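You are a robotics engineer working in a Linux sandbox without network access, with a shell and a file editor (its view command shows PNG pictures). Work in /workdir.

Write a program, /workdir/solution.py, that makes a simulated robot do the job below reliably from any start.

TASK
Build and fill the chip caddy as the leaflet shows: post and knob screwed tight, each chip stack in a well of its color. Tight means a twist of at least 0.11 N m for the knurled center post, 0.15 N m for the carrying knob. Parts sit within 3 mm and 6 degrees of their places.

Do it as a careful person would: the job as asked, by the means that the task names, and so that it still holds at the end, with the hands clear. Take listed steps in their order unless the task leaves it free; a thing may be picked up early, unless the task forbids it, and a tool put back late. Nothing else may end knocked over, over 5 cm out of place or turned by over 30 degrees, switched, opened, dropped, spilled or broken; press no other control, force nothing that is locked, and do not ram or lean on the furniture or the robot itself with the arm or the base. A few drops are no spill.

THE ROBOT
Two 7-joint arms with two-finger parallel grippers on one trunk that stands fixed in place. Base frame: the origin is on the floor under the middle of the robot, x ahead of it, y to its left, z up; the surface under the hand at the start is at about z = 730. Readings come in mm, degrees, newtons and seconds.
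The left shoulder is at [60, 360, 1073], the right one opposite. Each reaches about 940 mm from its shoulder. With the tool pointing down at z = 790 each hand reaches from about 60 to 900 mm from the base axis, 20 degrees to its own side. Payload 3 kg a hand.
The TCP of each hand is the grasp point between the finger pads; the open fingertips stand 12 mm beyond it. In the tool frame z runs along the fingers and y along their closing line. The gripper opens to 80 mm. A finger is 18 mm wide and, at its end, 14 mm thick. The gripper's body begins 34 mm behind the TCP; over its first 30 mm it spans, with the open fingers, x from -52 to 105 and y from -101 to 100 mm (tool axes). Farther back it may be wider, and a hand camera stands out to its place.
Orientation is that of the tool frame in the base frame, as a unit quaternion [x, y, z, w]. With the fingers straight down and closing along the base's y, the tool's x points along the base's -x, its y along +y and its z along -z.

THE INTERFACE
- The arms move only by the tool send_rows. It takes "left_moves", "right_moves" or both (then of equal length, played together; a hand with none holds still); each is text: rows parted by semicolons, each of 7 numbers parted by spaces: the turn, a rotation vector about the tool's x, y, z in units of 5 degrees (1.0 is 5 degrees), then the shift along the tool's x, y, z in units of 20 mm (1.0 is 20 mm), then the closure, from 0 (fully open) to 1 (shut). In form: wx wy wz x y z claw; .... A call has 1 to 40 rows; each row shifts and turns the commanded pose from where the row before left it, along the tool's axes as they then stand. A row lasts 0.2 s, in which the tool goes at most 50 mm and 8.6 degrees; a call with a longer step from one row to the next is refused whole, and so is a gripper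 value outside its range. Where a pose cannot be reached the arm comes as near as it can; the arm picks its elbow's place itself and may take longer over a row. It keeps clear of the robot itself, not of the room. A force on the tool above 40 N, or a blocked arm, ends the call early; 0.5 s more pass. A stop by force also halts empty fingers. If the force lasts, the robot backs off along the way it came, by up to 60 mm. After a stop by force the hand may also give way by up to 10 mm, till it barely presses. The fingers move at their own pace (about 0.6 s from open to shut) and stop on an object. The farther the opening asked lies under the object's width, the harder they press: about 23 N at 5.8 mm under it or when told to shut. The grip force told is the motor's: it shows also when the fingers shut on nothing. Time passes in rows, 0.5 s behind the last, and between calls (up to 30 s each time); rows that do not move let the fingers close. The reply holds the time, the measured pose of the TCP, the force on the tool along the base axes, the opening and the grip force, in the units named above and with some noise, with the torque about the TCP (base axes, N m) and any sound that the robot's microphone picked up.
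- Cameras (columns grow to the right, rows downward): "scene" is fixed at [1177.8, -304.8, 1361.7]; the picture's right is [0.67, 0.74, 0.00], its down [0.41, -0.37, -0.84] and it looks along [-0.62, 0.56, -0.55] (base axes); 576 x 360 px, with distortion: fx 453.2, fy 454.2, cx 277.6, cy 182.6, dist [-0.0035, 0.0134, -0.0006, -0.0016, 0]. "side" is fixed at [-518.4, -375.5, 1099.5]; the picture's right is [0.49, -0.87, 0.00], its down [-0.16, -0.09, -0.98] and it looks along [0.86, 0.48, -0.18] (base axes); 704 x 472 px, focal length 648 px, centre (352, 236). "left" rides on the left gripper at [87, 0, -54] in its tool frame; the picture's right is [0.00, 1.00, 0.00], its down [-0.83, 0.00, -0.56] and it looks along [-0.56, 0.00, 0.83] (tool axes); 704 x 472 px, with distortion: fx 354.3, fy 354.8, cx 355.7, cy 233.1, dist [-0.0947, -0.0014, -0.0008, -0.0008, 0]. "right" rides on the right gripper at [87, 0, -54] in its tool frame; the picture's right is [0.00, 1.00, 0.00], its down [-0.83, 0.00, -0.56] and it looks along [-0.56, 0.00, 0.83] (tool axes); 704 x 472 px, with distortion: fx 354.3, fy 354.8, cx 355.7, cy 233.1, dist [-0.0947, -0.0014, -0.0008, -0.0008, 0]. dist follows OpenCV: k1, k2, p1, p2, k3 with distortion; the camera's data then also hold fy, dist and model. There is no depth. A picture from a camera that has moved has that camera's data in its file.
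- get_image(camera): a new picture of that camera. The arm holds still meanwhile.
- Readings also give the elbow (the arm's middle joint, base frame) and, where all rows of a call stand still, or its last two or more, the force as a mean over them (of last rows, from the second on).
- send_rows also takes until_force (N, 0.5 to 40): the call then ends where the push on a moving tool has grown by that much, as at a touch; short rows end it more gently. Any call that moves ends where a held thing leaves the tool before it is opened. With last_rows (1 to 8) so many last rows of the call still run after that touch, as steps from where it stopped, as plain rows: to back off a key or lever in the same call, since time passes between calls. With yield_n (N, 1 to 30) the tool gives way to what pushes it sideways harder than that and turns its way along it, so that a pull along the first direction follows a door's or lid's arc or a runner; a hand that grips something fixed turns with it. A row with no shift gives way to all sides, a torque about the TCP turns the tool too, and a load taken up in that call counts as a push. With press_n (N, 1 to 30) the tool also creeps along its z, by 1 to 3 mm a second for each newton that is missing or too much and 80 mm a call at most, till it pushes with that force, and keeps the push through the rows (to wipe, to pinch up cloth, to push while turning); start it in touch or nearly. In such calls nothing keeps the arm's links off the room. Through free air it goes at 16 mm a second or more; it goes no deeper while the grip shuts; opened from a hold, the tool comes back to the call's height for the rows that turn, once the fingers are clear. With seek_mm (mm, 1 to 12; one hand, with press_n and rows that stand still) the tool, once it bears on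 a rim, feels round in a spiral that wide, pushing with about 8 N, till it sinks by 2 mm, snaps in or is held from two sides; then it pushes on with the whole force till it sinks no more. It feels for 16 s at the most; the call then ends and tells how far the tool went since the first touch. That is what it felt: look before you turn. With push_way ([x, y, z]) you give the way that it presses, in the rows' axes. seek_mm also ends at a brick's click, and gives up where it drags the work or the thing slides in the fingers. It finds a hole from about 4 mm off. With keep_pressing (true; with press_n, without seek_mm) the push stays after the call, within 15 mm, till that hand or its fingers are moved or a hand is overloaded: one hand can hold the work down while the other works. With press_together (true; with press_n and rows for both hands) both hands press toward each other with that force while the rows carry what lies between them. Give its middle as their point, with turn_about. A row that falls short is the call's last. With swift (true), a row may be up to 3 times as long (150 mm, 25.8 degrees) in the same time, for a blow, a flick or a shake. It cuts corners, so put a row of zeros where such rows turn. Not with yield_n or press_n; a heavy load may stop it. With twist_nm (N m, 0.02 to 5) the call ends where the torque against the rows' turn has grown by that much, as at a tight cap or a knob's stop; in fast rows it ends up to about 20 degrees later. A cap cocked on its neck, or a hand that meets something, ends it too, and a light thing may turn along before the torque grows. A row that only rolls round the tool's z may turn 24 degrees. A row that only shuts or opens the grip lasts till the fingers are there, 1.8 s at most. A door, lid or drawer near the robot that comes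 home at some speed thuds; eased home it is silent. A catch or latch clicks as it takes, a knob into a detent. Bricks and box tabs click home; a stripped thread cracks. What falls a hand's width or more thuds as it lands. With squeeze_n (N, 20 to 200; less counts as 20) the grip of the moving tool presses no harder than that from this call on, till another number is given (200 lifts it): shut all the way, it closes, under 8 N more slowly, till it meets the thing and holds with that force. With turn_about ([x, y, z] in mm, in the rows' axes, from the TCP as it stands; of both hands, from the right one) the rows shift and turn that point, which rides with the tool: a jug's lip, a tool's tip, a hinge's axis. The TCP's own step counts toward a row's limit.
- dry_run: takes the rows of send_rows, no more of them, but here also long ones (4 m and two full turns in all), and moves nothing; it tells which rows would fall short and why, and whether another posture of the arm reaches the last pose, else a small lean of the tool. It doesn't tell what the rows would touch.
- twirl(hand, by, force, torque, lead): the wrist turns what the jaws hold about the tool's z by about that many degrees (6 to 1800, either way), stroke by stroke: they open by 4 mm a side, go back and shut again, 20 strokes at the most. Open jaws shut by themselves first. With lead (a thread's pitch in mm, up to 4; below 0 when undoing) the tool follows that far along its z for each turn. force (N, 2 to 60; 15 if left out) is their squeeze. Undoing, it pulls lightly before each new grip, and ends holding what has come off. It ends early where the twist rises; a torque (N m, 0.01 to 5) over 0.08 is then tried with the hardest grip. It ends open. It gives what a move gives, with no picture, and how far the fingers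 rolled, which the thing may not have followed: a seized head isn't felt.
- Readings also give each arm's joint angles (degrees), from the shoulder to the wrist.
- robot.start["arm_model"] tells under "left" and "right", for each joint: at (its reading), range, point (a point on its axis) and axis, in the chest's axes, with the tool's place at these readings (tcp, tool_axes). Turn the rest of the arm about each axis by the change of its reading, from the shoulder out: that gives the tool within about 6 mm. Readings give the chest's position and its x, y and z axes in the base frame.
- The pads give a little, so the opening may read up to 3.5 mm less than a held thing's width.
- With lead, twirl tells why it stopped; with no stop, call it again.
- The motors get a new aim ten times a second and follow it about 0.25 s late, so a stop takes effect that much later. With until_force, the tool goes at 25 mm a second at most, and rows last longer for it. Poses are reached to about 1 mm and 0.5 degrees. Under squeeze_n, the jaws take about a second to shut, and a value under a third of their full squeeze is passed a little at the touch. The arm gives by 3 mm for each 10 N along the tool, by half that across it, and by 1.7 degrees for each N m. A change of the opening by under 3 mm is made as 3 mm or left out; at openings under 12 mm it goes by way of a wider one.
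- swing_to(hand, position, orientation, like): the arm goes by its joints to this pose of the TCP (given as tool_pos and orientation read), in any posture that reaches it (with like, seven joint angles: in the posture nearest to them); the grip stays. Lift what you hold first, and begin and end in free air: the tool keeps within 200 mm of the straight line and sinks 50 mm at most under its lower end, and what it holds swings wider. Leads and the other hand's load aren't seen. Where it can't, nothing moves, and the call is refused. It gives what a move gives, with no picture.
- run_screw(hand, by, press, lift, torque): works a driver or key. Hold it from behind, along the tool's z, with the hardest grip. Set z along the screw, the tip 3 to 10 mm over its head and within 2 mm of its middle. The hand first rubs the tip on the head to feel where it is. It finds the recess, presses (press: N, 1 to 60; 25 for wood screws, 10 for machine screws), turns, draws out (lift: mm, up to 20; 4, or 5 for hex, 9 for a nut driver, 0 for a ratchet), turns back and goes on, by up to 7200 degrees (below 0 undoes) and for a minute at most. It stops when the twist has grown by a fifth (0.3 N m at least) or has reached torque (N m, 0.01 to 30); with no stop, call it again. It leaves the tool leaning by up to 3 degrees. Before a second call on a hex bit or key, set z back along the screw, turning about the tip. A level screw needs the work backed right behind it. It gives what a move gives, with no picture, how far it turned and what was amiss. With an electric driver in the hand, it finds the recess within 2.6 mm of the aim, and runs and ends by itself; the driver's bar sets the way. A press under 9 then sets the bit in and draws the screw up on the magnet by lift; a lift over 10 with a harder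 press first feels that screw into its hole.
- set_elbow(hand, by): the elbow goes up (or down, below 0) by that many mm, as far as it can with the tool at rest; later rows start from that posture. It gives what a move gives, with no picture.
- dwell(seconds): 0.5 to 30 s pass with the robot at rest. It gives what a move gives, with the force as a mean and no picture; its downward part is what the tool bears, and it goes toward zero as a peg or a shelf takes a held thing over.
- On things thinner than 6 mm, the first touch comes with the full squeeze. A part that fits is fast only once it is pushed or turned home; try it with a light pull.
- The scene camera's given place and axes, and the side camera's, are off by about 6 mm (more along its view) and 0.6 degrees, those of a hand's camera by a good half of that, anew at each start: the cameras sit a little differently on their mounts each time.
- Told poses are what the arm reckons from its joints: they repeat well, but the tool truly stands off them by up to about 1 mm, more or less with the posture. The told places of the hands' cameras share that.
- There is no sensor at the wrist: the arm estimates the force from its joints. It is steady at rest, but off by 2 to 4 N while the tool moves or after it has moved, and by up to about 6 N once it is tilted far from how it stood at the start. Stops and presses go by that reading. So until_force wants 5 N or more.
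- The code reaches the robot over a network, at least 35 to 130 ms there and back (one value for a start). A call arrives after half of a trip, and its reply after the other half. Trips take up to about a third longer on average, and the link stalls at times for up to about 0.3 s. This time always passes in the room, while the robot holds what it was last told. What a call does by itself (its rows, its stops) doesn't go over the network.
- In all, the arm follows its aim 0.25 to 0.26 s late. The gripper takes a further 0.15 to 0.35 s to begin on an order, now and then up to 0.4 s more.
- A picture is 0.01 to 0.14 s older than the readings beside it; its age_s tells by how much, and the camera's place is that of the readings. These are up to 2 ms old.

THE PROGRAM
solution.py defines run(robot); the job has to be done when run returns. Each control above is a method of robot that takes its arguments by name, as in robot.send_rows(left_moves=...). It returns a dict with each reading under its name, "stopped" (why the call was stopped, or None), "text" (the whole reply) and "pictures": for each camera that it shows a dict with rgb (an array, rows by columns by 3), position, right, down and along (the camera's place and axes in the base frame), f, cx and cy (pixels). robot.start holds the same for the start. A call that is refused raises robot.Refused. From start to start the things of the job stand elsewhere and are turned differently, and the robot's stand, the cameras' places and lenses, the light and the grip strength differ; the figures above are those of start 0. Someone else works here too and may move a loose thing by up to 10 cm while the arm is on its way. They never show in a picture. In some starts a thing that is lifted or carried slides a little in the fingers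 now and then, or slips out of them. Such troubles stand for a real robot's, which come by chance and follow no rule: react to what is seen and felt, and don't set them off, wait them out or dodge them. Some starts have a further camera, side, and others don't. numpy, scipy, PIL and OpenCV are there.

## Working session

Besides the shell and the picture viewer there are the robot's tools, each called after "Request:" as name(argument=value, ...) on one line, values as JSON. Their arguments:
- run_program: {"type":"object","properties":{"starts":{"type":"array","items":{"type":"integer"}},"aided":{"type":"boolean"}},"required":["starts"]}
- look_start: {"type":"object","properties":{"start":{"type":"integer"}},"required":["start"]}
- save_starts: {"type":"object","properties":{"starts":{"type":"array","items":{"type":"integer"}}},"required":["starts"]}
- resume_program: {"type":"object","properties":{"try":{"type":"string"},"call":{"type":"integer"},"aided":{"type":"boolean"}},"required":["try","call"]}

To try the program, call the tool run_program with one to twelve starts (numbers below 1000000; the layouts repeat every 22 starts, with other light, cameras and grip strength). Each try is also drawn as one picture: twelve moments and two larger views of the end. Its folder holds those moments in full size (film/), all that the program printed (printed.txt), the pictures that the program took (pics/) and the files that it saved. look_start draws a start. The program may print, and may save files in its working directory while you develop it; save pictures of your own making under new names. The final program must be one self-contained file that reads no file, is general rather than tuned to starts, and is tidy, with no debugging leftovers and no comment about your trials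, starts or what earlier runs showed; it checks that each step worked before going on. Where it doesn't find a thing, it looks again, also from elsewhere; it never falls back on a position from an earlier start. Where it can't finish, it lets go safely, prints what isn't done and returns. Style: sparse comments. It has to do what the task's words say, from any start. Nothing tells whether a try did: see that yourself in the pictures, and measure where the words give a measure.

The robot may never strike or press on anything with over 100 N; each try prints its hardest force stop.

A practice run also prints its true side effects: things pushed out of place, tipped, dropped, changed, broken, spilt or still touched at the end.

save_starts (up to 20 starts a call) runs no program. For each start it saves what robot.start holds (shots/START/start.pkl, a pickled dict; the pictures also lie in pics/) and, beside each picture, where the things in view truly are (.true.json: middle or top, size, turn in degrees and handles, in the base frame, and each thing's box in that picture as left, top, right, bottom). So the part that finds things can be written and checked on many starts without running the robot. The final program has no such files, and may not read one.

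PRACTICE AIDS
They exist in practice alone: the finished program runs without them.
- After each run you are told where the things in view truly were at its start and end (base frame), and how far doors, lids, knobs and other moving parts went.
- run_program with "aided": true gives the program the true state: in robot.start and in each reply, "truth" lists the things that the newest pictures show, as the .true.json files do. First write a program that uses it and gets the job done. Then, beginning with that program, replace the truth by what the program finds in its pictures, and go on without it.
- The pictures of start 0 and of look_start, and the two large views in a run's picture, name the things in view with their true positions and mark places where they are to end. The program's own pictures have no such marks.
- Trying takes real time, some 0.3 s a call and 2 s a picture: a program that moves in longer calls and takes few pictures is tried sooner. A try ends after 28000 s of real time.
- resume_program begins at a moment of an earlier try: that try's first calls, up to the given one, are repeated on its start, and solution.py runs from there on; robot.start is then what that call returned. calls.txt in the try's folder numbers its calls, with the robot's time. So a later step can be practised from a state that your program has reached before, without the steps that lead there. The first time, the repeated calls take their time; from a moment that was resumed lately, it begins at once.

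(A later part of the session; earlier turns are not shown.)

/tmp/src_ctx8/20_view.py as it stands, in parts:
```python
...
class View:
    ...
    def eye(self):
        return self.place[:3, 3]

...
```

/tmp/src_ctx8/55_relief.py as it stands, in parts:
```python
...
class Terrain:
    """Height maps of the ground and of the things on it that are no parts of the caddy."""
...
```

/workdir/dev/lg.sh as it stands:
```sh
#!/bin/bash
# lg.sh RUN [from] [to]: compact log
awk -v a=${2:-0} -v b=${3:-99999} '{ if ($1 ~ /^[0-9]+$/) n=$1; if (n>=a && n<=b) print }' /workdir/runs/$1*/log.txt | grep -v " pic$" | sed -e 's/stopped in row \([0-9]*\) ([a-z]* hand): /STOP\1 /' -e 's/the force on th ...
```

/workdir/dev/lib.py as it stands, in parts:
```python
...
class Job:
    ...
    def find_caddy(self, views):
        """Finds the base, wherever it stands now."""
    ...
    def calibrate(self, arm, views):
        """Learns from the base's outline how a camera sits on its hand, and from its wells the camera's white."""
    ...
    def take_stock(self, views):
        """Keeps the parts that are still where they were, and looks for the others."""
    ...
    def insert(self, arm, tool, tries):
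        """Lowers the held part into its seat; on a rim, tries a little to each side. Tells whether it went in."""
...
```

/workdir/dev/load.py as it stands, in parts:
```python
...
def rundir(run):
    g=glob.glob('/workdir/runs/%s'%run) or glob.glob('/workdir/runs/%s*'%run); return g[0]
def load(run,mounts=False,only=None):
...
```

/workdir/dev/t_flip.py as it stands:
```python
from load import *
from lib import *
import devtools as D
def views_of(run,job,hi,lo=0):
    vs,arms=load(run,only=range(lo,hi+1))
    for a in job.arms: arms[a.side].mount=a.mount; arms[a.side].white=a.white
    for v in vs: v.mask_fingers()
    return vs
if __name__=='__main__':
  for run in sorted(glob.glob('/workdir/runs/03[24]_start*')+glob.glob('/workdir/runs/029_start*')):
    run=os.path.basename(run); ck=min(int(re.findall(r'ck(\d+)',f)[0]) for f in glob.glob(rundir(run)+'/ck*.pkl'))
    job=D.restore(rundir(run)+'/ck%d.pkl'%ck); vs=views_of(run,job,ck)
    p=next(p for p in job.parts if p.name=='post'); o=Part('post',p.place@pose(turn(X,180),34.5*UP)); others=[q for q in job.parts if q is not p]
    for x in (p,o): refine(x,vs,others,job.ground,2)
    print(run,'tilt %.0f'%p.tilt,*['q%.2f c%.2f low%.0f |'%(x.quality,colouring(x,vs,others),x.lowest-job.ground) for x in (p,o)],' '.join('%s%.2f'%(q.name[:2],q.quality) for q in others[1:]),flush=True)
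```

Request:
run_program(starts=[84,69,70,49,50,60])

```text
start 84: the program ran to its end; ended at 1713 s after 988 calls; force stops 0; side effects: none; picture: runs/035_start84/film.png
truly, at the start (base frame, mm): caddy base middle [588.0, 155.0, 755.0], turned 0.0 degrees; brass pillar middle [345.0, 157.0, 764.0], turned 123.0 degrees; brass pillar middle [525.0, -111.0, 737.0], turned -3.0 degrees; brass pillar middle [847.0, -46.0, 764.0], turned -4.0 degrees; brass pillar middle [807.0, -112.0, 737.0], turned 171.0 degrees; guide plate middle [370.0, 27.0, 751.0], turned 0.0 degrees; white chip stack middle [824.0, 171.0, 780.0], turned 0.0 degrees; red chip stack middle [751.0, 243.0, 780.0], turned 47.0 degrees; green chip stack middle [824.0, 27.0, 780.0], turned 94.0 degrees; blue chip stack middle [731.0, -63.0, 780.0], turned 177.0 degrees; white chip stack middle [767.0, 74.0, 780.0], turned -4.0 degrees; red chip stack middle [842.0, 113.0, 780.0], turned -91.0 degrees; green chip stack middle [675.0, -149.0, 749.0], turned -174.0 degrees; blue chip stack middle [841.0, 267.0, 780.0], turned -56.0 degrees; purple card deck middle [315.0, 288.0, 781.0], turned -85.0 degrees; purple card deck middle [411.0, 220.0, 783.0], turned 0.0 degrees
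truly, at the end (base frame, mm): caddy base middle [590.0, 154.0, 755.0], turned 1.0 degrees; brass pillar middle [677.0, 192.0, 778.0], turned 59.0 degrees; brass pillar middle [627.0, 67.0, 778.0], turned 8.0 degrees; brass pillar middle [552.0, 241.0, 778.0], turned -169.0 degrees; brass pillar middle [502.0, 117.0, 778.0], turned 15.0 degrees; guide plate middle [589.0, 154.0, 808.0], turned 1.0 degrees; white chip stack middle [668.0, 155.0, 792.0], turned -156.0 degrees; red chip stack middle [645.0, 210.0, 792.0], turned -30.0 degrees; green chip stack middle [589.0, 232.0, 792.0], turned 74.0 degrees; blue chip stack middle [534.0, 208.0, 792.0], turned -128.0 degrees; white chip stack middle [512.0, 154.0, 792.0], turned 55.0 degrees; red chip stack middle [535.0, 99.0, 792.0], turned 169.0 degrees; green chip stack middle [591.0, 75.0, 792.0], turned -59.0 degrees; blue chip stack middle [646.0, 100.0, 792.0], turned -11.0 degrees; purple card deck middle [589.0, 124.0, 795.0], turned 1.0 degrees; purple card deck middle [589.0, 184.0, 795.0], turned -179.0 degrees
The post is tight at 0.29 N m.
Setback: there is no clear way for the right hand.
Setback: the knob did not get tight.
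Setback: the knob did not get tight.
The knob is tight at 0.21 N m.

start 69: the program ran to its end; ended at 1562 s after 875 calls; force stops 0; side effects: none; picture: runs/035_start69/film.png
truly, at the start (base frame, mm): caddy base middle [591.0, 200.0, 755.0], turned -1.0 degrees; brass pillar middle [519.0, 1.0, 766.0], turned -1.0 degrees; brass pillar middle [799.0, 75.0, 764.0], turned -14.0 degrees; brass pillar middle [628.0, -75.0, 737.0], turned 125.0 degrees; brass pillar middle [713.0, 27.0, 764.0], turned 82.0 degrees; guide plate middle [372.0, 75.0, 751.0], turned -1.0 degrees; white chip stack middle [859.0, 210.0, 780.0], turned -48.0 degrees; red chip stack middle [755.0, 286.0, 780.0], turned 46.0 degrees; green chip stack middle [846.0, 63.0, 780.0], turned -104.0 degrees; blue chip stack middle [754.0, 142.0, 780.0], turned 140.0 degrees; white chip stack middle [762.0, -103.0, 749.0], turned 7.0 degrees; red chip stack middle [827.0, 141.0, 780.0], turned -126.0 degrees; green chip stack middle [754.0, 214.0, 780.0], turned -79.0 degrees; blue chip stack middle [850.0, 302.0, 780.0], turned 4.0 degrees; purple card deck middle [300.0, 320.0, 783.0], turned 126.0 degrees; purple card deck middle [415.0, 267.0, 783.0], turned -1.0 degrees
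truly, at the end (base frame, mm): caddy base middle [594.0, 199.0, 755.0], turned 0.0 degrees; brass pillar middle [558.0, 287.0, 778.0], turned 34.0 degrees; brass pillar middle [506.0, 164.0, 778.0], turned -16.0 degrees; brass pillar middle [630.0, 111.0, 778.0], turned 66.0 degrees; brass pillar middle [682.0, 235.0, 778.0], turned 74.0 degrees; guide plate middle [594.0, 199.0, 808.0], turned -1.0 degrees; white chip stack middle [672.0, 198.0, 792.0], turned 110.0 degrees; red chip stack middle [539.0, 145.0, 792.0], turned 137.0 degrees; green chip stack middle [595.0, 278.0, 792.0], turned 174.0 degrees; blue chip stack middle [648.0, 143.0, 792.0], turned 54.0 degrees; white chip stack middle [515.0, 199.0, 792.0], turned -8.0 degrees; red chip stack middle [650.0, 254.0, 792.0], turned 95.0 degrees; green chip stack middle [593.0, 121.0, 792.0], turned -101.0 degrees; blue chip stack middle [540.0, 254.0, 792.0], turned -115.0 degrees; purple card deck middle [593.0, 169.0, 795.0], turned 180.0 degrees; purple card deck middle [595.0, 229.0, 795.0], turned 180.0 degrees
The post is tight at 0.19 N m.
Setback: the red stack slipped out of the hand.
Setback: the fingers did not get hold of the red stack.
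Setback: the white stack slipped out of the hand.
The knob is tight at 0.41 N m.

start 70: the program did not end by itself; ended at 61 s after 50 calls; force stops 0; side effects: none; picture: runs/035_start70/film.png
truly, at the start (base frame, mm): caddy base middle [583.0, 196.0, 755.0], turned 1.0 degrees; brass pillar middle [545.0, -41.0, 764.0], turned -64.0 degrees; brass pillar middle [691.0, -59.0, 739.0], turned 80.0 degrees; brass pillar middle [863.0, -1.0, 755.0], turned -57.0 degrees; brass pillar middle [581.0, 24.0, 764.0], turned -101.0 degrees; guide plate middle [366.0, 66.0, 751.0], turned 1.0 degrees; white chip stack middle [819.0, 214.0, 780.0], turned 1.0 degrees; red chip stack middle [745.0, 285.0, 780.0], turned 48.0 degrees; green chip stack middle [796.0, 56.0, 780.0], turned -41.0 degrees; blue chip stack middle [746.0, 141.0, 780.0], turned 142.0 degrees; white chip stack middle [746.0, -6.0, 780.0], turned -175.0 degrees; red chip stack middle [917.0, 133.0, 750.0], turned 85.0 degrees; green chip stack middle [746.0, 213.0, 780.0], turned -77.0 degrees; blue chip stack middle [828.0, 304.0, 780.0], turned 128.0 degrees; purple card deck middle [307.0, 259.0, 783.0], turned 1.0 degrees; purple card deck middle [405.0, 259.0, 783.0], turned 1.0 degrees
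truly, at the end (base frame, mm): caddy base middle [583.0, 196.0, 755.0], turned 1.0 degrees; brass pillar middle [545.0, -41.0, 764.0], turned -64.0 degrees; brass pillar middle [691.0, -59.0, 739.0], turned 80.0 degrees; brass pillar middle [863.0, -1.0, 755.0], turned -57.0 degrees; brass pillar middle [581.0, 24.0, 764.0], turned -101.0 degrees; guide plate middle [366.0, 66.0, 751.0], turned 1.0 degrees; white chip stack middle [819.0, 214.0, 780.0], turned 1.0 degrees; red chip stack middle [745.0, 285.0, 780.0], turned 48.0 degrees; green chip stack middle [796.0, 56.0, 780.0], turned -41.0 degrees; blue chip stack middle [746.0, 141.0, 780.0], turned 142.0 degrees; white chip stack middle [746.0, -6.0, 780.0], turned -175.0 degrees; red chip stack middle [917.0, 133.0, 750.0], turned 85.0 degrees; green chip stack middle [746.0, 213.0, 780.0], turned -77.0 degrees; blue chip stack middle [828.0, 304.0, 780.0], turned 128.0 degrees; purple card deck middle [307.0, 259.0, 783.0], turned 1.0 degrees; purple card deck middle [405.0, 259.0, 783.0], turned 1.0 degrees

start 49: the program ran to its end; ended at 1115 s after 619 calls; force stops 1, the hardest at 40 N; side effects: none; picture: runs/035_start49/film.png
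truly, at the start (base frame, mm): caddy base middle [592.0, 302.0, 755.0], turned 0.0 degrees; brass pillar middle [519.0, 82.0, 764.0], turned -147.0 degrees; brass pillar middle [618.0, 70.0, 764.0], turned -115.0 degrees; brass pillar middle [671.0, 66.0, 746.0], turned -9.0 degrees; brass pillar middle [711.0, 85.0, 764.0], turned -57.0 degrees; guide plate middle [375.0, 173.0, 751.0], turned 0.0 degrees; white chip stack middle [828.0, 320.0, 780.0], turned 0.0 degrees; red chip stack middle [755.0, 392.0, 780.0], turned 47.0 degrees; green chip stack middle [829.0, 176.0, 780.0], turned 94.0 degrees; blue chip stack middle [756.0, 248.0, 780.0], turned 141.0 degrees; white chip stack middle [756.0, 176.0, 780.0], turned -172.0 degrees; red chip stack middle [857.0, 235.0, 780.0], turned 163.0 degrees; green chip stack middle [755.0, 320.0, 780.0], turned -78.0 degrees; blue chip stack middle [828.0, 392.0, 780.0], turned -31.0 degrees; purple card deck middle [280.0, 391.0, 783.0], turned -136.0 degrees; purple card deck middle [415.0, 366.0, 783.0], turned 0.0 degrees
truly, at the end (base frame, mm): caddy base middle [592.0, 302.0, 755.0], turned 1.0 degrees; brass pillar middle [680.0, 340.0, 778.0], turned -110.0 degrees; brass pillar middle [630.0, 215.0, 778.0], turned -126.0 degrees; brass pillar middle [505.0, 265.0, 778.0], turned -96.0 degrees; brass pillar middle [555.0, 389.0, 778.0], turned 86.0 degrees; guide plate middle [593.0, 302.0, 808.0], turned 1.0 degrees; white chip stack middle [515.0, 300.0, 792.0], turned 83.0 degrees; red chip stack middle [647.0, 358.0, 792.0], turned 98.0 degrees; green chip stack middle [594.0, 223.0, 792.0], turned 162.0 degrees; blue chip stack middle [536.0, 356.0, 792.0], turned -164.0 degrees; white chip stack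 middle [671.0, 303.0, 792.0], turned -157.0 degrees; red chip stack middle [539.0, 246.0, 792.0], turned -145.0 degrees; green chip stack middle [592.0, 379.0, 792.0], turned -74.0 degrees; blue chip stack middle [649.0, 247.0, 792.0], turned 1.0 degrees; purple card deck middle [593.0, 272.0, 795.0], turned -179.0 degrees; purple card deck middle [593.0, 332.0, 795.0], turned 1.0 degrees
The post is tight at 0.34 N m.
The knob is tight at 0.33 N m.

start 50: the program ran to its end; ended at 1624 s after 962 calls; force stops 0; side effects: none; picture: runs/035_start50/film.png
truly, at the start (base frame, mm): caddy base middle [588.0, 205.0, 755.0], turned 0.0 degrees; brass pillar middle [598.0, -61.0, 737.0], turned 4.0 degrees; brass pillar middle [767.0, -43.0, 755.0], turned 175.0 degrees; brass pillar middle [657.0, -62.0, 737.0], turned 6.0 degrees; brass pillar middle [546.0, -25.0, 764.0], turned 121.0 degrees; guide plate middle [370.0, 77.0, 751.0], turned 0.0 degrees; white chip stack middle [817.0, 231.0, 780.0], turned 6.0 degrees; red chip stack middle [751.0, 293.0, 780.0], turned 47.0 degrees; green chip stack middle [824.0, 77.0, 780.0], turned 94.0 degrees; blue chip stack middle [751.0, 149.0, 780.0], turned 141.0 degrees; white chip stack middle [751.0, 77.0, 780.0], turned -172.0 degrees; red chip stack middle [851.0, 137.0, 780.0], turned -74.0 degrees; green chip stack middle [751.0, 221.0, 780.0], turned -78.0 degrees; blue chip stack middle [857.0, 316.0, 780.0], turned -95.0 degrees; purple card deck middle [329.0, 224.0, 783.0], turned 2.0 degrees; purple card deck middle [411.0, 270.0, 783.0], turned 0.0 degrees
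truly, at the end (base frame, mm): caddy base middle [593.0, 203.0, 755.0], turned 0.0 degrees; brass pillar middle [680.0, 240.0, 778.0], turned -177.0 degrees; brass pillar middle [505.0, 166.0, 778.0], turned -16.0 degrees; brass pillar middle [630.0, 116.0, 778.0], turned -159.0 degrees; brass pillar middle [556.0, 290.0, 778.0], turned 150.0 degrees; guide plate middle [593.0, 202.0, 808.0], turned 0.0 degrees; white chip stack middle [671.0, 203.0, 792.0], turned 79.0 degrees; red chip stack middle [537.0, 147.0, 792.0], turned -155.0 degrees; green chip stack middle [592.0, 280.0, 792.0], turned -31.0 degrees; blue chip stack middle [648.0, 148.0, 792.0], turned 50.0 degrees; white chip stack middle [515.0, 202.0, 792.0], turned -146.0 degrees; red chip stack middle [647.0, 258.0, 792.0], turned 159.0 degrees; green chip stack middle [593.0, 124.0, 792.0], turned -23.0 degrees; blue chip stack middle [537.0, 257.0, 792.0], turned 13.0 degrees; purple card deck middle [592.0, 173.0, 795.0], turned 1.0 degrees; purple card deck middle [593.0, 231.0, 795.0], turned -179.0 degrees
The post is tight at 0.18 N m.
Setback: the pillar slipped out of the hand.
Setback: the pillar did not go into its place.
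Setback: the plate slipped out of the hand.
The knob is tight at 0.37 N m.

start 60: the program ran to its end; ended at 1328 s after 720 calls; force stops 0; side effects: none; picture: runs/035_start60/film.png
truly, at the start (base frame, mm): caddy base middle [588.0, 305.0, 755.0], turned 0.0 degrees; brass pillar middle [533.0, 131.0, 764.0], turned -163.0 degrees; brass pillar middle [750.0, 108.0, 764.0], turned -162.0 degrees; brass pillar middle [747.0, 38.0, 737.0], turned -180.0 degrees; brass pillar middle [540.0, 75.0, 764.0], turned -110.0 degrees; guide plate middle [370.0, 177.0, 751.0], turned 0.0 degrees; white chip stack middle [824.0, 321.0, 780.0], turned 0.0 degrees; red chip stack middle [751.0, 393.0, 780.0], turned 47.0 degrees; green chip stack middle [824.0, 177.0, 780.0], turned 94.0 degrees; blue chip stack middle [751.0, 249.0, 780.0], turned 141.0 degrees; white chip stack middle [751.0, 177.0, 780.0], turned -172.0 degrees; red chip stack middle [824.0, 249.0, 780.0], turned -125.0 degrees; green chip stack middle [751.0, 321.0, 780.0], turned -78.0 degrees; blue chip stack middle [847.0, 385.0, 780.0], turned -52.0 degrees; purple card deck middle [347.0, 402.0, 783.0], turned 178.0 degrees; purple card deck middle [411.0, 370.0, 783.0], turned 0.0 degrees
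truly, at the end (base frame, mm): caddy base middle [589.0, 304.0, 755.0], turned 0.0 degrees; brass pillar middle [625.0, 217.0, 778.0], turned 151.0 degrees; brass pillar middle [552.0, 392.0, 778.0], turned -92.0 degrees; brass pillar middle [501.0, 268.0, 778.0], turned -53.0 degrees; brass pillar middle [676.0, 341.0, 778.0], turned -88.0 degrees; guide plate middle [589.0, 304.0, 808.0], turned -180.0 degrees; white chip stack middle [510.0, 303.0, 792.0], turned 90.0 degrees; red chip stack middle [533.0, 249.0, 792.0], turned -111.0 degrees; green chip stack middle [589.0, 382.0, 792.0], turned 35.0 degrees; blue chip stack middle [643.0, 249.0, 792.0], turned 45.0 degrees; white chip stack middle [667.0, 305.0, 792.0], turned 172.0 degrees; red chip stack middle [643.0, 359.0, 792.0], turned 158.0 degrees; green chip stack middle [589.0, 226.0, 792.0], turned -116.0 degrees; blue chip stack middle [534.0, 360.0, 792.0], turned 52.0 degrees; purple card deck middle [588.0, 275.0, 795.0], turned -179.0 degrees; purple card deck middle [588.0, 333.0, 795.0], turned 0.0 degrees
The post is tight at 0.19 N m.
Setback: the knob slipped out of the hand.
Setback: the knob was not found.
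Setback: the knob was not found.
Setback: the knob was not found.
Setback: the knob was not found.
Not done: knob
```

```bash
cd /workdir; ls runs/035_start70; cat runs/035_start70/printed.txt | tail; tail -5 runs/035_start70/log.txt; tail -3 runs/035_start70/calls.txt; dmesg 2>/dev/null | tail -5; free -m; cat /sys/fs/cgroup/memory.events 2>/dev/null
```

```text
calls.txt
film
film.png
fits.jsonl
log.txt
pics
printed.txt
solution.py
views.jsonl
 47 r swing n0  t59 p=[ 813.2 -115.8  996.6] e=[ 313 -320 1275] q=[   3   38   18   86  -15   32 -152] F=[-0.7, -0.6, -0.6] w=80.0/0.0   (4s)
 48 r pic
 49 r swing n0  t61 p=[813.   -5.6 996.2] e=[ 324 -261 1237] q=[  17   46   12   71  -15   39 -144] F=[1.1, -1.4, -1.4] w=80.0/0.1   (1s)
 50 r pic
   seated post False q0.13 col0.10 c=[583.7 197.7 804.2] tilt3.3 moved=[0.5 1.2 9.7] 3.3deg err=
48 59.2 s get_image
49 60.6 s swing_to
50 60.7 s get_image
               total        used        free      shared  buff/cache   available
Mem:            3984         316        3547          13         345        3667
Swap:              0           0           0
```

```bash
cd /workdir; for s in 84 69 60 50 49; do echo == $s; grep -E "^(TAKE|TROUBLE|SURVEY|   LOWER)" runs/035_start$s/log.txt | grep -B3 -A4 TROUBLE | cut -c1-200; done; grep -n "force" runs/035_start49/log.txt | grep -v until_force | head
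```

```text
== 84
   LOWER True off=[ 1.4  0.3 -0.7] [ 6.5 -0.7]
TAKE green stack [823.7  26.2 781. ] tilt0 left cost3.0 lean15 h70 tilts 15/15 -> spot [ 476. -132.  772.]
TAKE pillar [846.  -46.8 765. ] tilt0 right cost6.3 lean25 h34 tilts 25/25 -> seat [550.4 242.2 778.9]
TROUBLE there is no clear way for the right hand [('advance', 1889), ('put', 1796), ('travel', 1550)]
TAKE pillar [523.6  22.6 765. ] tilt0 left cost1.2 lean0 h30 tilts 0/0 -> seat [550.4 242.2 778.9]
   LOWER True off=[ 0.4  0.5 -0.2] [-0.2]
TAKE plate [369.8  26.3 751.4] tilt0 left cost2.1 lean0 h16 tilts 0/0 -> seat [588.3 154.9 808.5]
   LOWER True off=[0.3 0.4 0.2] [0.2]
--
TAKE knob [578.  -23.3 759.6] tilt93 left cost4.1 lean-90 h27 tilts 3/10 -> spot [428.  -12.  755.6]
TAKE knob [426.6 -11.5 755.7] tilt80 left cost2.9 lean-30 h51 tilts 50/30 -> seat [586.9 153.6 851.8]
   LOWER True off=[ 2.   1.5 10.3] [12.  11.2 10.9 11.2 11.2 11.1 11.2 11.2  9.6]
TROUBLE the knob did not get tight [('advance', 1883), ('tighten', 1869)]
SURVEY 777 missing [] seated 18
TROUBLE the knob did not get tight [('advance', 1883), ('tighten', 1869)]
SURVEY 963 missing [] seated 18
== 69
TAKE deck [300.  319.1 784.1] tilt0 right cost4.3 lean-0 h80 tilts 15/15 -> seat [592.7 170.3 795.7]
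   LOWER True off=[ 0.2 -0.2 -0.2] [-0.2]
TAKE red stack [755.3 286.5 781.1] tilt0 left cost1.5 lean0 h70 tilts 0/0 -> seat [647.6 253.7 792.6]
TROUBLE the red stack slipped out of the hand [('advance', 1888), ('take', 1778), ('rise', 670), ('go', 654), ('move', 649), ('send', 635), ('call', 628)]
SURVEY 401 missing [] seated 9
TAKE red stack [756.4 285.8 812.9] tilt1 left cost1.5 lean0 h76 tilts 1/0 -> seat [537.5 143.9 792.6]
TROUBLE the fingers did not get hold of the red stack [('advance', 1888), ('take', 1776)]
SURVEY 461 missing [] seated 9
TAKE red stack [756.5 285.8 781.1] tilt0 left cost1.5 lean0 h76 tilts 0/0 -> seat [537.6 144.  792.5]
   LOWER True off=[-0.9  0.8  1.2] [11.  11.3 11.   1.2]
TAKE red stack [827.2 141.4 781.1] tilt0 left cost3.0 lean15 h76 tilts 15/15 -> seat [648.9 255.  792.1]
   LOWER True off=[-0.7 -0.3  1.2] [10.1 11.1 10.8 10.6  1.2]
TAKE white stack [859.9 209.8 781.1] tilt0 left cost3.2 lean15 h70 tilts 15/15 -> seat [515.8 200.5 792.3]
TROUBLE the white stack slipped out of the hand [('advance', 1889), ('put', 1796), ('travel', 1547), ('go', 654), ('move', 649), ('send', 635), ('call', 628)]
SURVEY 578 missing [] seated 11
TAKE white stack [855.9 214.4 781.1] tilt0 left cost3.2 lean15 h70 tilts 15/15 -> seat [671.4 199.6 792.4]
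   LOWER True off=[-1.   0.6  1.2] [ 9.8 10.6 10.7  1.3]
TAKE white stack [ 762.2 -103.5  750.1] tilt90 right cost10.1 lean58 h76 tilts 32/58 -> seat [515.9 200.1 792.3]
== 60
TAKE knob [613.2 116.4 757.9] tilt88 left cost4.9 lean115 h27 tilts 28/35 -> spot [404.  120.  755.8]
TAKE knob [612.4 114.5 756.1] tilt81 left cost7.3 lean115 h27 tilts 35/35 -> spot [404.  120.  755.8]
TAKE knob [402.7 120.2 753. ] tilt82 left cost3.0 lean-30 h51 tilts 52/30 -> seat [588.2 305.6 852.3]
TROUBLE the knob slipped out of the hand [('advance', 1889), ('put', 1796), ('travel', 1547), ('go', 654), ('move', 649), ('send', 635), ('call', 628)]
SURVEY 555 missing ['knob'] seated 17
TROUBLE the knob was not found [('advance', 1886)]
SURVEY 607 missing ['knob'] seated 17
TROUBLE the knob was not found [('advance', 1886)]
SURVEY 662 missing ['knob'] seated 17
TROUBLE the knob was not found [('advance', 1886)]
SURVEY 715 missing ['knob'] seated 17
TROUBLE the knob was not found [('advance', 1886)]
== 50
TAKE pillar [546.7 -24.1 764.9] tilt0 left cost1.0 lean0 h34 tilts 0/0 -> seat [554.4 292.7 778.3]
   LOWER True off=[0.  0.7 0.7] [0.7]
TAKE pillar [767.  -42.1 755.9] tilt0 left cost2.8 lean15 h30 tilts 15/15 -> seat [678.9 242.  778.2]
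TROUBLE the pillar slipped out of the hand [('advance', 1888), ('take', 1778), ('rise', 670), ('go', 654), ('move', 649), ('send', 635), ('call', 628)]
SURVEY 248 missing [] seated 3
TAKE pillar [597.6 -59.8 737.1] tilt90 right cost9.0 lean70 h37 tilts 20/70 -> seat [628.2 117.9 778.7]
   LOWER False off=[ 1.2 -0.7 29.3] [5.3 5.6 5.4 5.3 5.6 5.6 5.2 5.5 5.6 5.4 5.6 5.5 5.2 5.1 5.5]
   LOWER False off=[ 2.7 -1.3 29.5] [5.8 5.4 5.8 5.8 5.7 5.5 5.4 5.7 5.8 5.9 5.9 5.8 5.9 5.6 5.5 5.4 5.5 5.5 5.7 5.8 5.8 5.8 5.8 5.8 5.6 5.6 5.4 5.5 5.1 4.9 5.7 5.6]
TROUBLE the pillar did not go into its place [('advance', 1889), ('put', 1816)]
SURVEY 432 missing [] seated 3
TAKE pillar [550.   -6.9 764.9] tilt0 left cost2.5 lean0 h34 tilts 0/0 -> seat [678.8 242.5 778.6]
   LOWER True off=[-0.2  0.2  0.7] [0.8]
TAKE pillar [656.9 -60.4 737.1] tilt90 right cost9.1 lean70 h34 tilts 20/70 -> seat [628.9 117.9 777.6]
--
TAKE pillar [764.  -59.9 737.1] tilt90 right cost9.3 lean70 h37 tilts 20/70 -> seat [503.3 168.5 778.8]
   LOWER True off=[ 0.1 -0.2 -2.6] [-2.6]
TAKE plate [370.8  77.2 751.3] tilt0 left cost2.6 lean0 h16 tilts 0/0 -> seat [590.6 205.4 807.9]
TROUBLE the plate slipped out of the hand [('advance', 1888), ('take', 1778), ('rise', 670), ('go', 654), ('move', 649), ('send', 635), ('call', 628)]
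SURVEY 552 missing [] seated 6
TAKE plate [369.4  79.3 751.3] tilt0 left cost2.9 lean0 h16 tilts 0/0 -> seat [591.3 205.3 808.2]
   LOWER False off=[ 3.6  0.  55.7] [ 6.9  7.8 10.1  8.4  8.6  8.4  9.3  8.5  8.4  8.9  8.6  8.8  8.3  8.3  8.3]
   LOWER True off=[0.6 0.2 0.5] [35.8 -3.3]
== 49
```

```bash
cd /workdir/dev; export OMP_NUM_THREADS=1; cat ../src/55_relief.py ../src/20_view.py; cat > /tmp/mem.py <<'E'
import sys; sys.path.insert(0,'/workdir/dev')
from t_flip import *
import resource,time
rss=lambda s:print(s,resource.getrusage(0).ru_maxrss//1024,'MB',round(time.process_time()),flush=True)
run='035_start70'
vs,arms=load(run,mounts=True); rss('loaded')
meta=[json.loads(l) for l in open(rundir(run)+'/views.jsonl')]
job=Job.__new__(Job); job.parts=[]; job.tight=[]; job.ground=None
L=[v for v in vs if v.arm.side=='left']; R=[v for v in vs if v.arm.side=='right']
for a in arms.values(): a.mount=np.eye(4); a.white=None
job.left,job.right=job.arms=arms['left'],arms['right']
job.find_caddy(L[:13]); job.calibrate(job.left,L); job.calibrate(job.right,R); rss('calib')
job.take_stock(vs); rss('stock'); print([(p.name,round(p.quality,2)) for p in job.parts])
Terrain(vs,job.ground,job.parts); rss('terrain')
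E
python3 /tmp/mem.py; cat /sys/fs/cgroup/memory.max /sys/fs/cgroup/memory/memory.limit_in_bytes 2>/dev/null; ls -la --time-style=full-iso ../runs/035_start70 ../runs/035_start69/{log.txt,ck50.pkl} ../runs/035_start84/{log.txt,ck50.pkl} ../runs/035_start49/{ck50.pkl,solution.py}
```

```text
# ---------------------------------------------------------------- what is in the way

SHEET_HEIGHT = 275


def stereo_points(views, ground):
    """Points of the room on which the pictures of neighbouring views agree, with the view they come from."""
    lens = np.array([[88.0, 0, 96], [0, 88, 62], [0, 0, 1]])
    finer = np.diag([3, 3, 1]) @ lens
    images = []
    for view in views:
        rays = np.c_[grid(range(372), range(576))[:, ::-1], np.ones(372 * 576)] @ np.linalg.inv(finer).T
        light = np.log(view.smooth.mean(2) + 8)
        detail = (cv2.GaussianBlur(light, (0, 0), 1.1) - cv2.GaussianBlur(light, (0, 0), 5)) * view.open
        images.append(sample(detail, view.project(carry(view.place, 100 * rays).reshape(372, 576, 3))))
    pixels = np.c_[grid(range(124), range(192))[:, ::-1], np.ones(124 * 192)]
    points = []
    for k, view in enumerate(views):
        own = images[k][::3, ::3]
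        power = cv2.blur(own * own, (5, 5)) + 2e-5
        to_rays = view.place[:3, :3] @ np.linalg.inv(lens)
        drops = -1 / np.linspace(1 / (view.eye[2] - ground + 15), 1 / 90, 230)
        nearest = np.argsort([np.linalg.norm(other.eye - view.eye) for other in views])[1:4]
        scores = np.zeros((len(nearest), len(drops), *own.shape), np.float32)
        for score, j in zip(scores, nearest):
            for i, drop in enumerate(drops):
                warp = finer @ views[j].place[:3, :3].T @ (np.eye(3) + np.outer(view.eye - views[j].eye, UP) / drop)
                other = cv2.warpPerspective(images[j], warp @ to_rays, own.shape[::-1],
                                            flags=cv2.INTER_LINEAR | cv2.WARP_INVERSE_MAP)
                score[i] = cv2.blur(own * other, (5, 5)) / np.sqrt(power * (cv2.blur(other * other, (5, 5)) + 2e-5))
        agreed = (scores.sum(0) - scores.min(0)) / 2
        rays = pixels @ to_rays.T
        found = view.eye + rays * (drops[agreed.argmax(0).ravel()] / np.minimum(rays[:, 2], -0.01))[:, None]
        points.append(found[agreed.max(0).ravel() > 0.72])
    return points


class Terrain:
    """Height maps of the ground and of the things on it that are no parts of the caddy."""

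    CELL = 2.0
    CORNER = np.array([0.0, -700.0])
    SIZE = (620, 750)

    def __init__(self, views, ground, parts):
        self.xs, self.ys = (corner + self.CELL * np.arange(size) for corner, size in zip(self.CORNER, self.SIZE))
        (mat,), (mat_views,) = share_of(views, plane(self.xs, self.ys, ground + MAT), ["mat"], parts)
        (table,), (table_views,) = share_of(views, plane(self.xs, self.ys, ground), ["table"], parts)
        patches = cv2.morphologyEx(((mat > 0.5) & (mat_views > 2.5)).astype(np.uint8), cv2.MORPH_OPEN, disc(2))
        patches = cv2.morphologyEx(patches, cv2.MORPH_CLOSE, disc(6))
        largest = max(cv2.findContours(patches, cv2.RETR_EXTERNAL, cv2.CHAIN_APPROX_NONE)[0], key=cv2.contourArea)
        corners = np.rint(cv2.boxPoints(cv2.minAreaRect(largest))).astype(np.int32)
        on_mat = cv2.fillConvexPoly(np.zeros(self.SIZE, np.uint8), corners, 1)
        self.level = (ground + MAT * on_mat).astype(np.float32)

        # Low things show as ground that is not bare; what the parts hide counts as bare.
        bare, seen = np.where(on_mat, mat, table), np.where(on_mat, mat_views, table_views)
        rim = cv2.morphologyEx(on_mat, cv2.MORPH_GRADIENT, disc(2)) > 0
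        litter = ramp(bare + 0.9 / seen, 0.6, 0.3) * ~rim
        unfit = (litter > 0.5) | rim | ((on_mat == 0) & (table < 0.4))

        # The black holders on the mat cannot be mistaken for shadows, so they count for more.
        (black,), _ = share_of(views, plane(self.xs, self.ys, ground + MAT + 6), ["black"], parts)
        holders = cv2.morphologyEx(litter * on_mat * ramp(black, 0.5, 0.7), cv2.MORPH_OPEN, disc(1))
        self.litter = (3 * litter + 12 * holders).astype(np.float32)
        self.firm = cv2.morphologyEx((on_mat | (table > 0.4)).astype(np.uint8), cv2.MORPH_CLOSE, disc(12)) > 0
        self.room = cv2.distanceTransform((~unfit).astype(np.uint8), cv2.DIST_L2, 5) * self.CELL
        self.fixed = np.maximum(self.level, self.tall_things(views, ground, parts))

        # Beyond the table's far side there may be a wall.
        self.wall = np.percentile(self.ys[np.nonzero((table > 0.5) & (table_views > 1.5))[1]], 99.9)
        self.fixed[np.ix_(self.xs > TABLE[0, 0], self.ys > self.wall + 20)] = ground + 450

    def cells(self, points):
        index = np.clip(np.rint((points[..., :2] - self.CORNER) / self.CELL), 0, np.array(self.SIZE) - 1).astype(int)
        return index[..., 0], index[..., 1]

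    def stamp(self, heights, points):
        np.maximum.at(heights, self.cells(points), points[:, 2])

    def tall_things(self, views, ground, parts):
        clouds = stereo_points([view for view in views if view.eye[2] > ground + 330], ground)
        clouds = [cloud[cloud[:, 2] > ground + MAT + 12] for cloud in clouds]
        points = np.concatenate(clouds)
        backing = sum(cKDTree(cloud).query(points, distance_upper_bound=5)[0] < 5 for cloud in clouds)
        points = points[backing >= 3]
        points = points[np.min([part.distance(points) for part in parts], 0) > 18]
        heights = np.zeros(self.SIZE, np.float32)
        self.stamp(heights, points)
        _, labels, sizes, _ = cv2.connectedComponentsWithStats(cv2.dilate((heights > 0).astype(np.uint8), disc(4)))
        heights *= sizes[labels, cv2.CC_STAT_AREA] > 600

        # A sloping sheet, such as the leaflet, goes on down to the table and up beyond what was seen.
        floor = plane(self.xs, self.ys, 1)
        for label in np.flatnonzero(sizes[1:, cv2.CC_STAT_AREA] > 600) + 1:
            own = points[labels[self.cells(points)] == label]
            terms, near = np.c_[own[:, :2], np.ones(len(own))], np.ones(len(own), bool)
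            for limit in (40, 20, 12, 8, 6):
                slope = np.linalg.lstsq(terms[near], own[near, 2], rcond=None)[0]
                near = np.abs(terms @ slope - own[:, 2]) < limit
            if near.mean() > 0.5 and 0.7 < np.hypot(*slope[:2]) < 4:
                across = unit(np.cross(UP, slope))
                low, high = np.percentile(own[near] @ across, (0.2, 99.8))
                sheet = np.minimum(floor @ slope + 2, ground + SHEET_HEIGHT)
                heights = np.maximum(heights, sheet * (np.abs(floor @ across - (low + high) / 2) < (high - low) / 2 + 12))
        return cv2.morphologyEx(heights.astype(np.float32), cv2.MORPH_CLOSE, disc(8))
# ---------------------------------------------------------------- pictures

def ramp(value, zero, one):
    return np.clip((value - zero) / (one - zero), 0, 1)


def disc(radius):
    x, y = np.ogrid[-int(radius):int(radius) + 1, -int(radius):int(radius) + 1]
    return (np.hypot(x, y) <= radius + 0.3).astype(np.uint8)


def camera_pose(picture):
    axes = np.array([picture["right"], picture["down"], picture["along"]]).T
    return pose(Rotation.from_matrix(axes).as_matrix(), picture["position"])


class View:
    """One picture of a hand camera, with the place it was taken from."""

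    def __init__(self, picture, arm):
        self.arm, self.opening = arm, arm.opening
        self.rgb = np.ascontiguousarray(picture["rgb"], np.uint8)
        self.told = camera_pose(picture)
        self.tool = self.told @ inverse(arm.camera)
        self.focal = np.array([picture["f"], picture.get("fy", picture["f"])])
        self.centre = np.array([picture["cx"], picture["cy"]])
        self.lens = np.array(picture.get("dist", np.zeros(5)), float)
        self.mask_fingers()

    @cached_property
    def smooth(self):
        return cv2.GaussianBlur(self.rgb.astype(np.float32), (0, 0), 0.6)

    @cached_property
    def materials(self):
        """For each material, how much each pixel looks like it, from 0 to 1."""
        light = np.log(self.smooth * (180 / self.arm.white).astype(np.float32) + 10)
        level, red, blue = light.mean(2), light[..., 0] - light[..., 1], light[..., 2] - light[..., 1]
        hue, strength = np.degrees(np.arctan2(blue, red)), np.hypot(red, blue)

        def tinted(middle, width, least):
            off = np.abs((hue - middle + 180) % 360 - 180)
            return ramp(off, 1.3 * width, 0.8 * width) * ramp(strength, 0.75 * least, 1.25 * least)

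        def blur(image, size):
            return cv2.GaussianBlur(image, (0, 0), size)

        def closed(image, size):
            return cv2.morphologyEx(image, cv2.MORPH_CLOSE, disc(size))

        def opened(image, size):
            return cv2.morphologyEx(image, cv2.MORPH_OPEN, disc(size))

        spotted = ramp(opened(closed(np.abs(blur(level, 0.5) - blur(level, 2)), 3), 5), 0.012, 0.03)
        neutral = ramp(np.hypot(blur(red, 1) + 0.03, blur(blue, 1) - 0.03), 0.17, 0.12)
        return {"brass": tinted(-74, 16, 0.44), "wood": tinted(-38, 17, 0.18) * ramp(level, 5.1, 4.8),
                "black": ramp(level, 4.85, 4.6) * ramp(strength, 0.2, 0.13),
                "purple": closed(opened(tinted(78, 18, 0.1), 1) * ramp(level, 4.3, 4.6), 5),
                "red": closed(tinted(0, 16, 0.18), 5) * closed(spotted, 12),
                "green": closed(tinted(-143, 22, 0.15), 5),
                "blue": closed(tinted(115, 15, 0.22), 5),
                "white": opened(closed(neutral * np.maximum(spotted * ramp(blur(level, 2), 4.5, 4.8),
                                                            ramp(level, 5.4, 5.55)), 2), 5),
                "mat": tinted(-69, 15, 0.13) * ramp(strength, 0.42, 0.34) * ramp(level, 4.3, 4.6),
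                "table": tinted(155, 30, 0.055) * ramp(strength, 0.2, 0.16) * ramp(level, 4.3, 4.6)}

    def mask_fingers(self):
        """Marks the pixels that show the room."""
        mask = np.zeros(self.rgb.shape[:2], np.float32)
        mask[5:-12, 5:-5] = 1
        for side in (1, -1):
            for upper, lower in zip(FINGER, FINGER[1:]):
                corners = [(x, side * (self.opening / 2 + y), z) for z, half, inner, outer in (upper, lower)
                           for x in (-half, half) for y in (inner, outer)]
                cv2.fillConvexPoly(mask, self.hull(carry(self.tool, np.array(corners))), 0)
        self.open = cv2.erode(mask, np.ones((7, 7)))

    @property
    def place(self):
        return self.told @ self.arm.mount

    @property
    def eye(self):
        return self.place[:3, 3]

    def project(self, points):
        place = self.place
        q = (points - place[:3, 3]) @ place[:3, :3]
        depth = np.maximum(q[..., 2], 1e-3)
        x, y = np.clip(q[..., 0] / depth, -1.5, 1.5), np.clip(q[..., 1] / depth, -1.0, 1.0)
        k1, k2, p1, p2, k3 = self.lens
        r = x * x + y * y
        bulge = 1 + r * (k1 + r * (k2 + r * k3)) + 2 * (p1 * y + p2 * x)
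        return np.stack([x * bulge + p2 * r, y * bulge + p1 * r], -1) * self.focal + self.centre

    def hull(self, points):
        return cv2.convexHull(np.rint(self.project(points)).astype(np.int32))
loaded 157 MB 1
calib 259 MB 2
stock 917 MB 27
[('base', 0.0), ('plate', 0.71), ('red stack', 0.68), ('red stack', 0.73), ('green stack', 0.62), ('green stack', 0.6), ('blue stack', 0.66), ('blue stack', 0.6), ('white stack', 0.65), ('white stack', 0.59), ('deck', 0.71), ('deck', 0.65), ('knob', 0.69), ('post', 0.73), ('pillar', 0.83), ('pillar', 0.76), ('pillar', 0.78), ('pillar', 0.65)]
terrain 917 MB 32
9223372036854771712
-rw-r--r-- 1 agent agent  10348 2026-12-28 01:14:36.332639948 +0000 ../runs/035_start49/ck50.pkl
-rw-r--r-- 1 agent agent    229 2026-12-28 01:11:59.852681155 +0000 ../runs/035_start49/solution.py
-rw-r--r-- 1 agent agent  10348 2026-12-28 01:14:04.742573721 +0000 ../runs/035_start69/ck50.pkl
-rw-r--r-- 1 agent agent 102137 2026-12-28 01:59:40.684355506 +0000 ../runs/035_start69/log.txt
-rw-r--r-- 1 agent agent  10348 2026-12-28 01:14:10.300490409 +0000 ../runs/035_start84/ck50.pkl
-rw-r--r-- 1 agent agent 116182 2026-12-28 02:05:44.317422719 +0000 ../runs/035_start84/log.txt

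../runs/035_start70:
total 1632
drwxr-xr-x  4 agent agent    4096 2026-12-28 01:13:45.565308731 +0000 .
drwxr-xr-x 72 agent agent    4096 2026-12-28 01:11:59.845304867 +0000 ..
-rw-r--r--  1 agent agent     956 1970-01-01 00:00:00.000000000 +0000 calls.txt
drwxr-xr-x  2 agent agent    4096 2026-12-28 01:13:45.097308714 +0000 film
-rw-r--r--  1 agent agent 1623526 1970-01-01 00:00:00.000000000 +0000 film.png
-rw-r--r--  1 agent agent    1325 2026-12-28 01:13:30.925308196 +0000 fits.jsonl
-rw-r--r--  1 agent agent    3774 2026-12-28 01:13:27.753308080 +0000 log.txt
drwxr-xr-x  2 agent agent    4096 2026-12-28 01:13:19.774719821 +0000 pics
-rw-r--r--  1 agent agent       0 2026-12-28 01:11:56.931215759 +0000 printed.txt
-rw-r--r--  1 agent agent     229 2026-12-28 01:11:56.417260389 +0000 solution.py
-rw-r--r--  1 agent agent   11242 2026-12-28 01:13:19.801307790 +0000 views.jsonl
```

```bash
cd /workdir; W=190 dev/lg.sh 035_start60 470 505; grep -n "40 N\|force " runs/035_start49/log.txt | grep -v until_force | head
```

```text
 470 l n3 t871 p=[608.1 111.7 833.1] e=[ 254 253 1313] q=[ 31 28 -5 121 -57 25 -56] F=[0.6, 2.5, 1.2] w=79.7/0.1 (1s)
 there knob True q0.73 col0.83 c=[612.4 114.5 756.1] tilt81.2 moved=[-0.7 -1.9 -1.8] 7.9deg err=
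CHECKPOINT 471 clock 1502
TAKE knob [612.4 114.5 756.1] tilt81 left cost7.3 lean115 h27 tilts 35/35 -> spot [404. 120. 755.8]
 472 l n1 t880 p=[607.8 112.4 855.6] F=[0.8, 1.4, 0.5] w=79.7/0.0 (8s)
 473 l swing n0 t882 p=[607. 110. 855.9] e=[ 234 239 1321] q=[ 39 26 -11 120 -57 33 -51] F=[1.5, 1.7, 1.0] w=79.7/0.1 (1s)
 474 l n2 t882 p=[607.1 108.5 830.4] e=[ 245 229 1308] q=[ 40 30 -12 119 -59 31 -47] F=[1.4, 2.0, 1.3] w=79.7/0.1 (1s)
 there knob True q0.74 col0.82 c=[612.6 114.7 756.2] tilt81.5 moved=[0.1 0.2 0.1] 0.3deg err=
 476 l n1 t884 p=[607.9 110.1 830.4] F=[0.2, 1.8, 1.7] w=24.7/0.1 (2s)
 477 l n20 U t889 p=[607. 109.4 760.9] F=[1.2, 0.7, 1.3] w=24.7/0.0 (5s)
 478 l n1 t890 p=[607. 109.3 761.1] F=[1.4, 0.4, 1.6] w=15.0/36.1 (2s)
 479 l n4 t891 p=[607.3 110.4 795.2] e=[ 261 219 1289] q=[ 39 34 -12 118 -61 28 -45] F=[2.8, 1.3, -1.6] w=15.0/36.2 (3s)
 load knob True q0.85 col0.77 c=[612.4 116.8 789.5] tilt81.5 moved=[-0.4 0.9 -0.7] 0.1deg err=
 481 l n5 t893 p=[607.1 110.3 855.6] e=[ 236 241 1321] q=[ 38 26 -10 120 -57 33 -51] F=[0.2, 2.4, 0.0] w=14.8/35.8 (3s)
 482 l swing n0 t897 p=[403.8 127.4 856. ] e=[ 150 311 1383] q=[ 20 4 10 153 83 29 43] F=[1.1, -1.0, 1.9] w=14.6/35.9 (8s)
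 483 l n6 t899 p=[403.7 127.5 784. ] e=[ 222 291 1348] q=[ 17 18 13 147 97 26 26] F=[0.3, -1.0, 1.2] w=14.8/35.7 (3s)
 load knob True q0.86 col0.77 c=[404.5 119.5 777.7] tilt79.2 moved=[ 0.2 0.3 -0.7] 0.3deg err=
 485 l n1 t900 p=[404.2 128.1 785.9] F=[-0.3, 0.2, 1.0] w=14.8/36.5 (1s)
 486 l n22 U t904 p=[403.5 128. 761.5] F=[1.4, -0.2, 0.4] w=14.6/35.7 STOP18 touch (7s)
 touch -0.7
 487 l n1 t906 p=[403.5 128. 761.5] F=[1.7, -0.5, 0.4] w=20.6/0.0 (3s)
 488 l n5 t907 p=[403.6 128.3 831.9] e=[ 175 304 1374] q=[ 17 8 14 152 87 27 38] F=[1.5, 0.0, 1.0] w=20.6/0.0 (2s)
 489 l n1 t909 p=[403.7 128.3 831.9] F=[1.6, 0.0, 1.0] w=80.0/0.0 (2s)
 there knob True q0.75 col0.89 c=[402.7 120.2 753. ] tilt81.5 moved=[-1.3 0.6 -2.2] 1.7deg err=
CHECKPOINT 490 clock 1569
TAKE knob [402.7 120.2 753. ] tilt82 left cost3.0 lean-30 h51 tilts 52/30 -> seat [588.2 305.6 852.3]
 491 l n1 t910 p=[403.6 128.2 855.4] F=[-0.8, 0.3, 2.3] w=80.0/0.0 (1s)
 492 l swing n0 t913 p=[402.7 98.9 856.4] e=[ 230 233 1321] q=[ 28 27 23 122 -39 84 -15] F=[1.8, 2.2, -1.1] w=80.0/0.0 (4s)
 493 l n2 t914 p=[402.3 98.5 827.2] e=[ 244 225 1307] q=[ 28 30 22 121 -40 81 -13] F=[1.4, -0.6, -0.6] w=80.0/0.1 (2s)
 there knob True q0.55 col0.92 c=[401.4 117.9 751. ] tilt81.9 moved=[-1.3 -2.3 -1.9] 0.4deg err=
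 495 l n1 t916 p=[401. 96.4 826.2] F=[2.1, 1.3, -0.8] w=47.0/0.0 (1s)
 496 l n20 U t921 p=[400.5 95.5 755.3] F=[0.7, 1.6, -0.8] w=47.0/0.0 (4s)
 497 l n1 t922 p=[400.5 95.5 755.3] F=[0.8, 1.5, -0.7] w=36.8/36.0 (3s)
 498 l n4 t924 p=[401. 96. 790.1] e=[ 260 211 1284] q=[ 30 36 21 119 -42 80 -11] F=[1.2, 0.1, -1.5] w=36.8/35.9 (3s)
 load knob True q0.69 col0.89 c=[400.9 118.1 788. ] tilt82.0 moved=[-1. -0.2 2.2] 0.2deg err=
 500 l n9 t926 p=[400.5 95.8 882.3] e=[ 216 238 1333] q=[ 28 24 24 122 -38 86 -17] F=[1.7, 1.7, -1.3] w=5.8/0.0 the knob slipped out of the hand (4s)
TROUBLE the knob slipped out of the hand [('advance', 1889), ('put', 1796), ('travel', 1547), ('go', 654), ('move', 649), ('send', 635), ('call', 628)]
 501 l n1 t927 p=[400.6 95.9 882.2] F=[1.6, 1.9, -1.4] w=12.0/0.1 (2s)
 502 l n4 t928 p=[400.2 95.6 930.8] e=[ 192 251 1351] q=[ 28 18 24 122 -35 90 -21] F=[1.1, 0.6, -0.3] w=12.0/0.1 (1s)
 503 l n1 t930 p=[400.2 95.6 930.5] F=[0.9, 0.5, -0.5] w=80.0/0.1 (1s)
 504 l swing n0 t932 p=[ 396. 307. 1034.] e=[ 28 367 1398] q=[ 10 -20 -1 143 -1 79 11] F=[1.7, 1.1, 0.7] w=80.0/0.0 (2s)
683: 486 l send_ n1  t881 p=[854.2 125.9 754.4] F=[1.5, 0.1, -0.6] w=14.9/37.6  ['stops so far: 1, the hardest at 40 N'] (4s)
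684: 487 l send_ n4  t882 p=[853.8 126.  788.8] e=[ 375  292 1127] q=[   9   66   11   64  -30   31 -144] F=[0.6, -0.3, -1.8] w=14.9/37.9  ['stops so far: 1, the hardest at 40 N'] (3s)
687: 489 l send_ n5  t884 p=[853.6 126.2 855.1] e=[ 365  298 1171] q=[   8   58   13   68  -29   35 -145] F=[2.9, 0.2, -3.0] w=14.9/37.8  ['stops so far: 1, the hardest at 40 N'] (3s)
688: 490 l swing n0  t891 p=[403.5 126.7 855.6] e=[ 150  310 1383] q=[ 22   4   8 153  83  29  44] F=[2.3, -0.2, -3.0] w=14.9/38.1  ['stops so far: 1, the hardest at 40 N'] (12s)
689: 491 l send_ n6  t893 p=[404.9 127.2 781.1] e=[ 221  283 1346] q=[ 22  19   9 147  98  28  25] F=[0.0, -0.6, -0.6] w=14.9/37.6  ['stops so far: 1, the hardest at 40 N'] (3s)
692: 493 l send_ n1  t894 p=[404.6 126.9 784.6] F=[-0.5, -1.0, -2.5] w=14.9/38.3  ['stops so far: 1, the hardest at 40 N'] (2s)
693: 494 l send_ n1  t895 p=[404.1 127.6 783.4] F=[0.5, 0.3, -2.6] w=14.9/38.2  ['stops so far: 1, the hardest at 40 N'] (1s)
696: 496 l send_ n1  t900 p=[404.9 127.3 758.7] F=[2.0, 0.1, 1.3] w=21.1/0.0  ['stops so far: 1, the hardest at 40 N'] (2s)
697: 497 l send_ n5  t902 p=[404.4 128.  827.9] e=[ 177  298 1372] q=[ 24   9   6 151  89  29  36] F=[1.2, 0.4, -3.1] w=21.1/0.1  ['stops so far: 1, the hardest at 40 N'] (1s)
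698: 498 l send_ n1  t903 p=[404.3 127.8 828.8] F=[2.0, 0.2, -3.2] w=80.0/0.2  ['stops so far: 1, the hardest at 40 N'] (1s)
```

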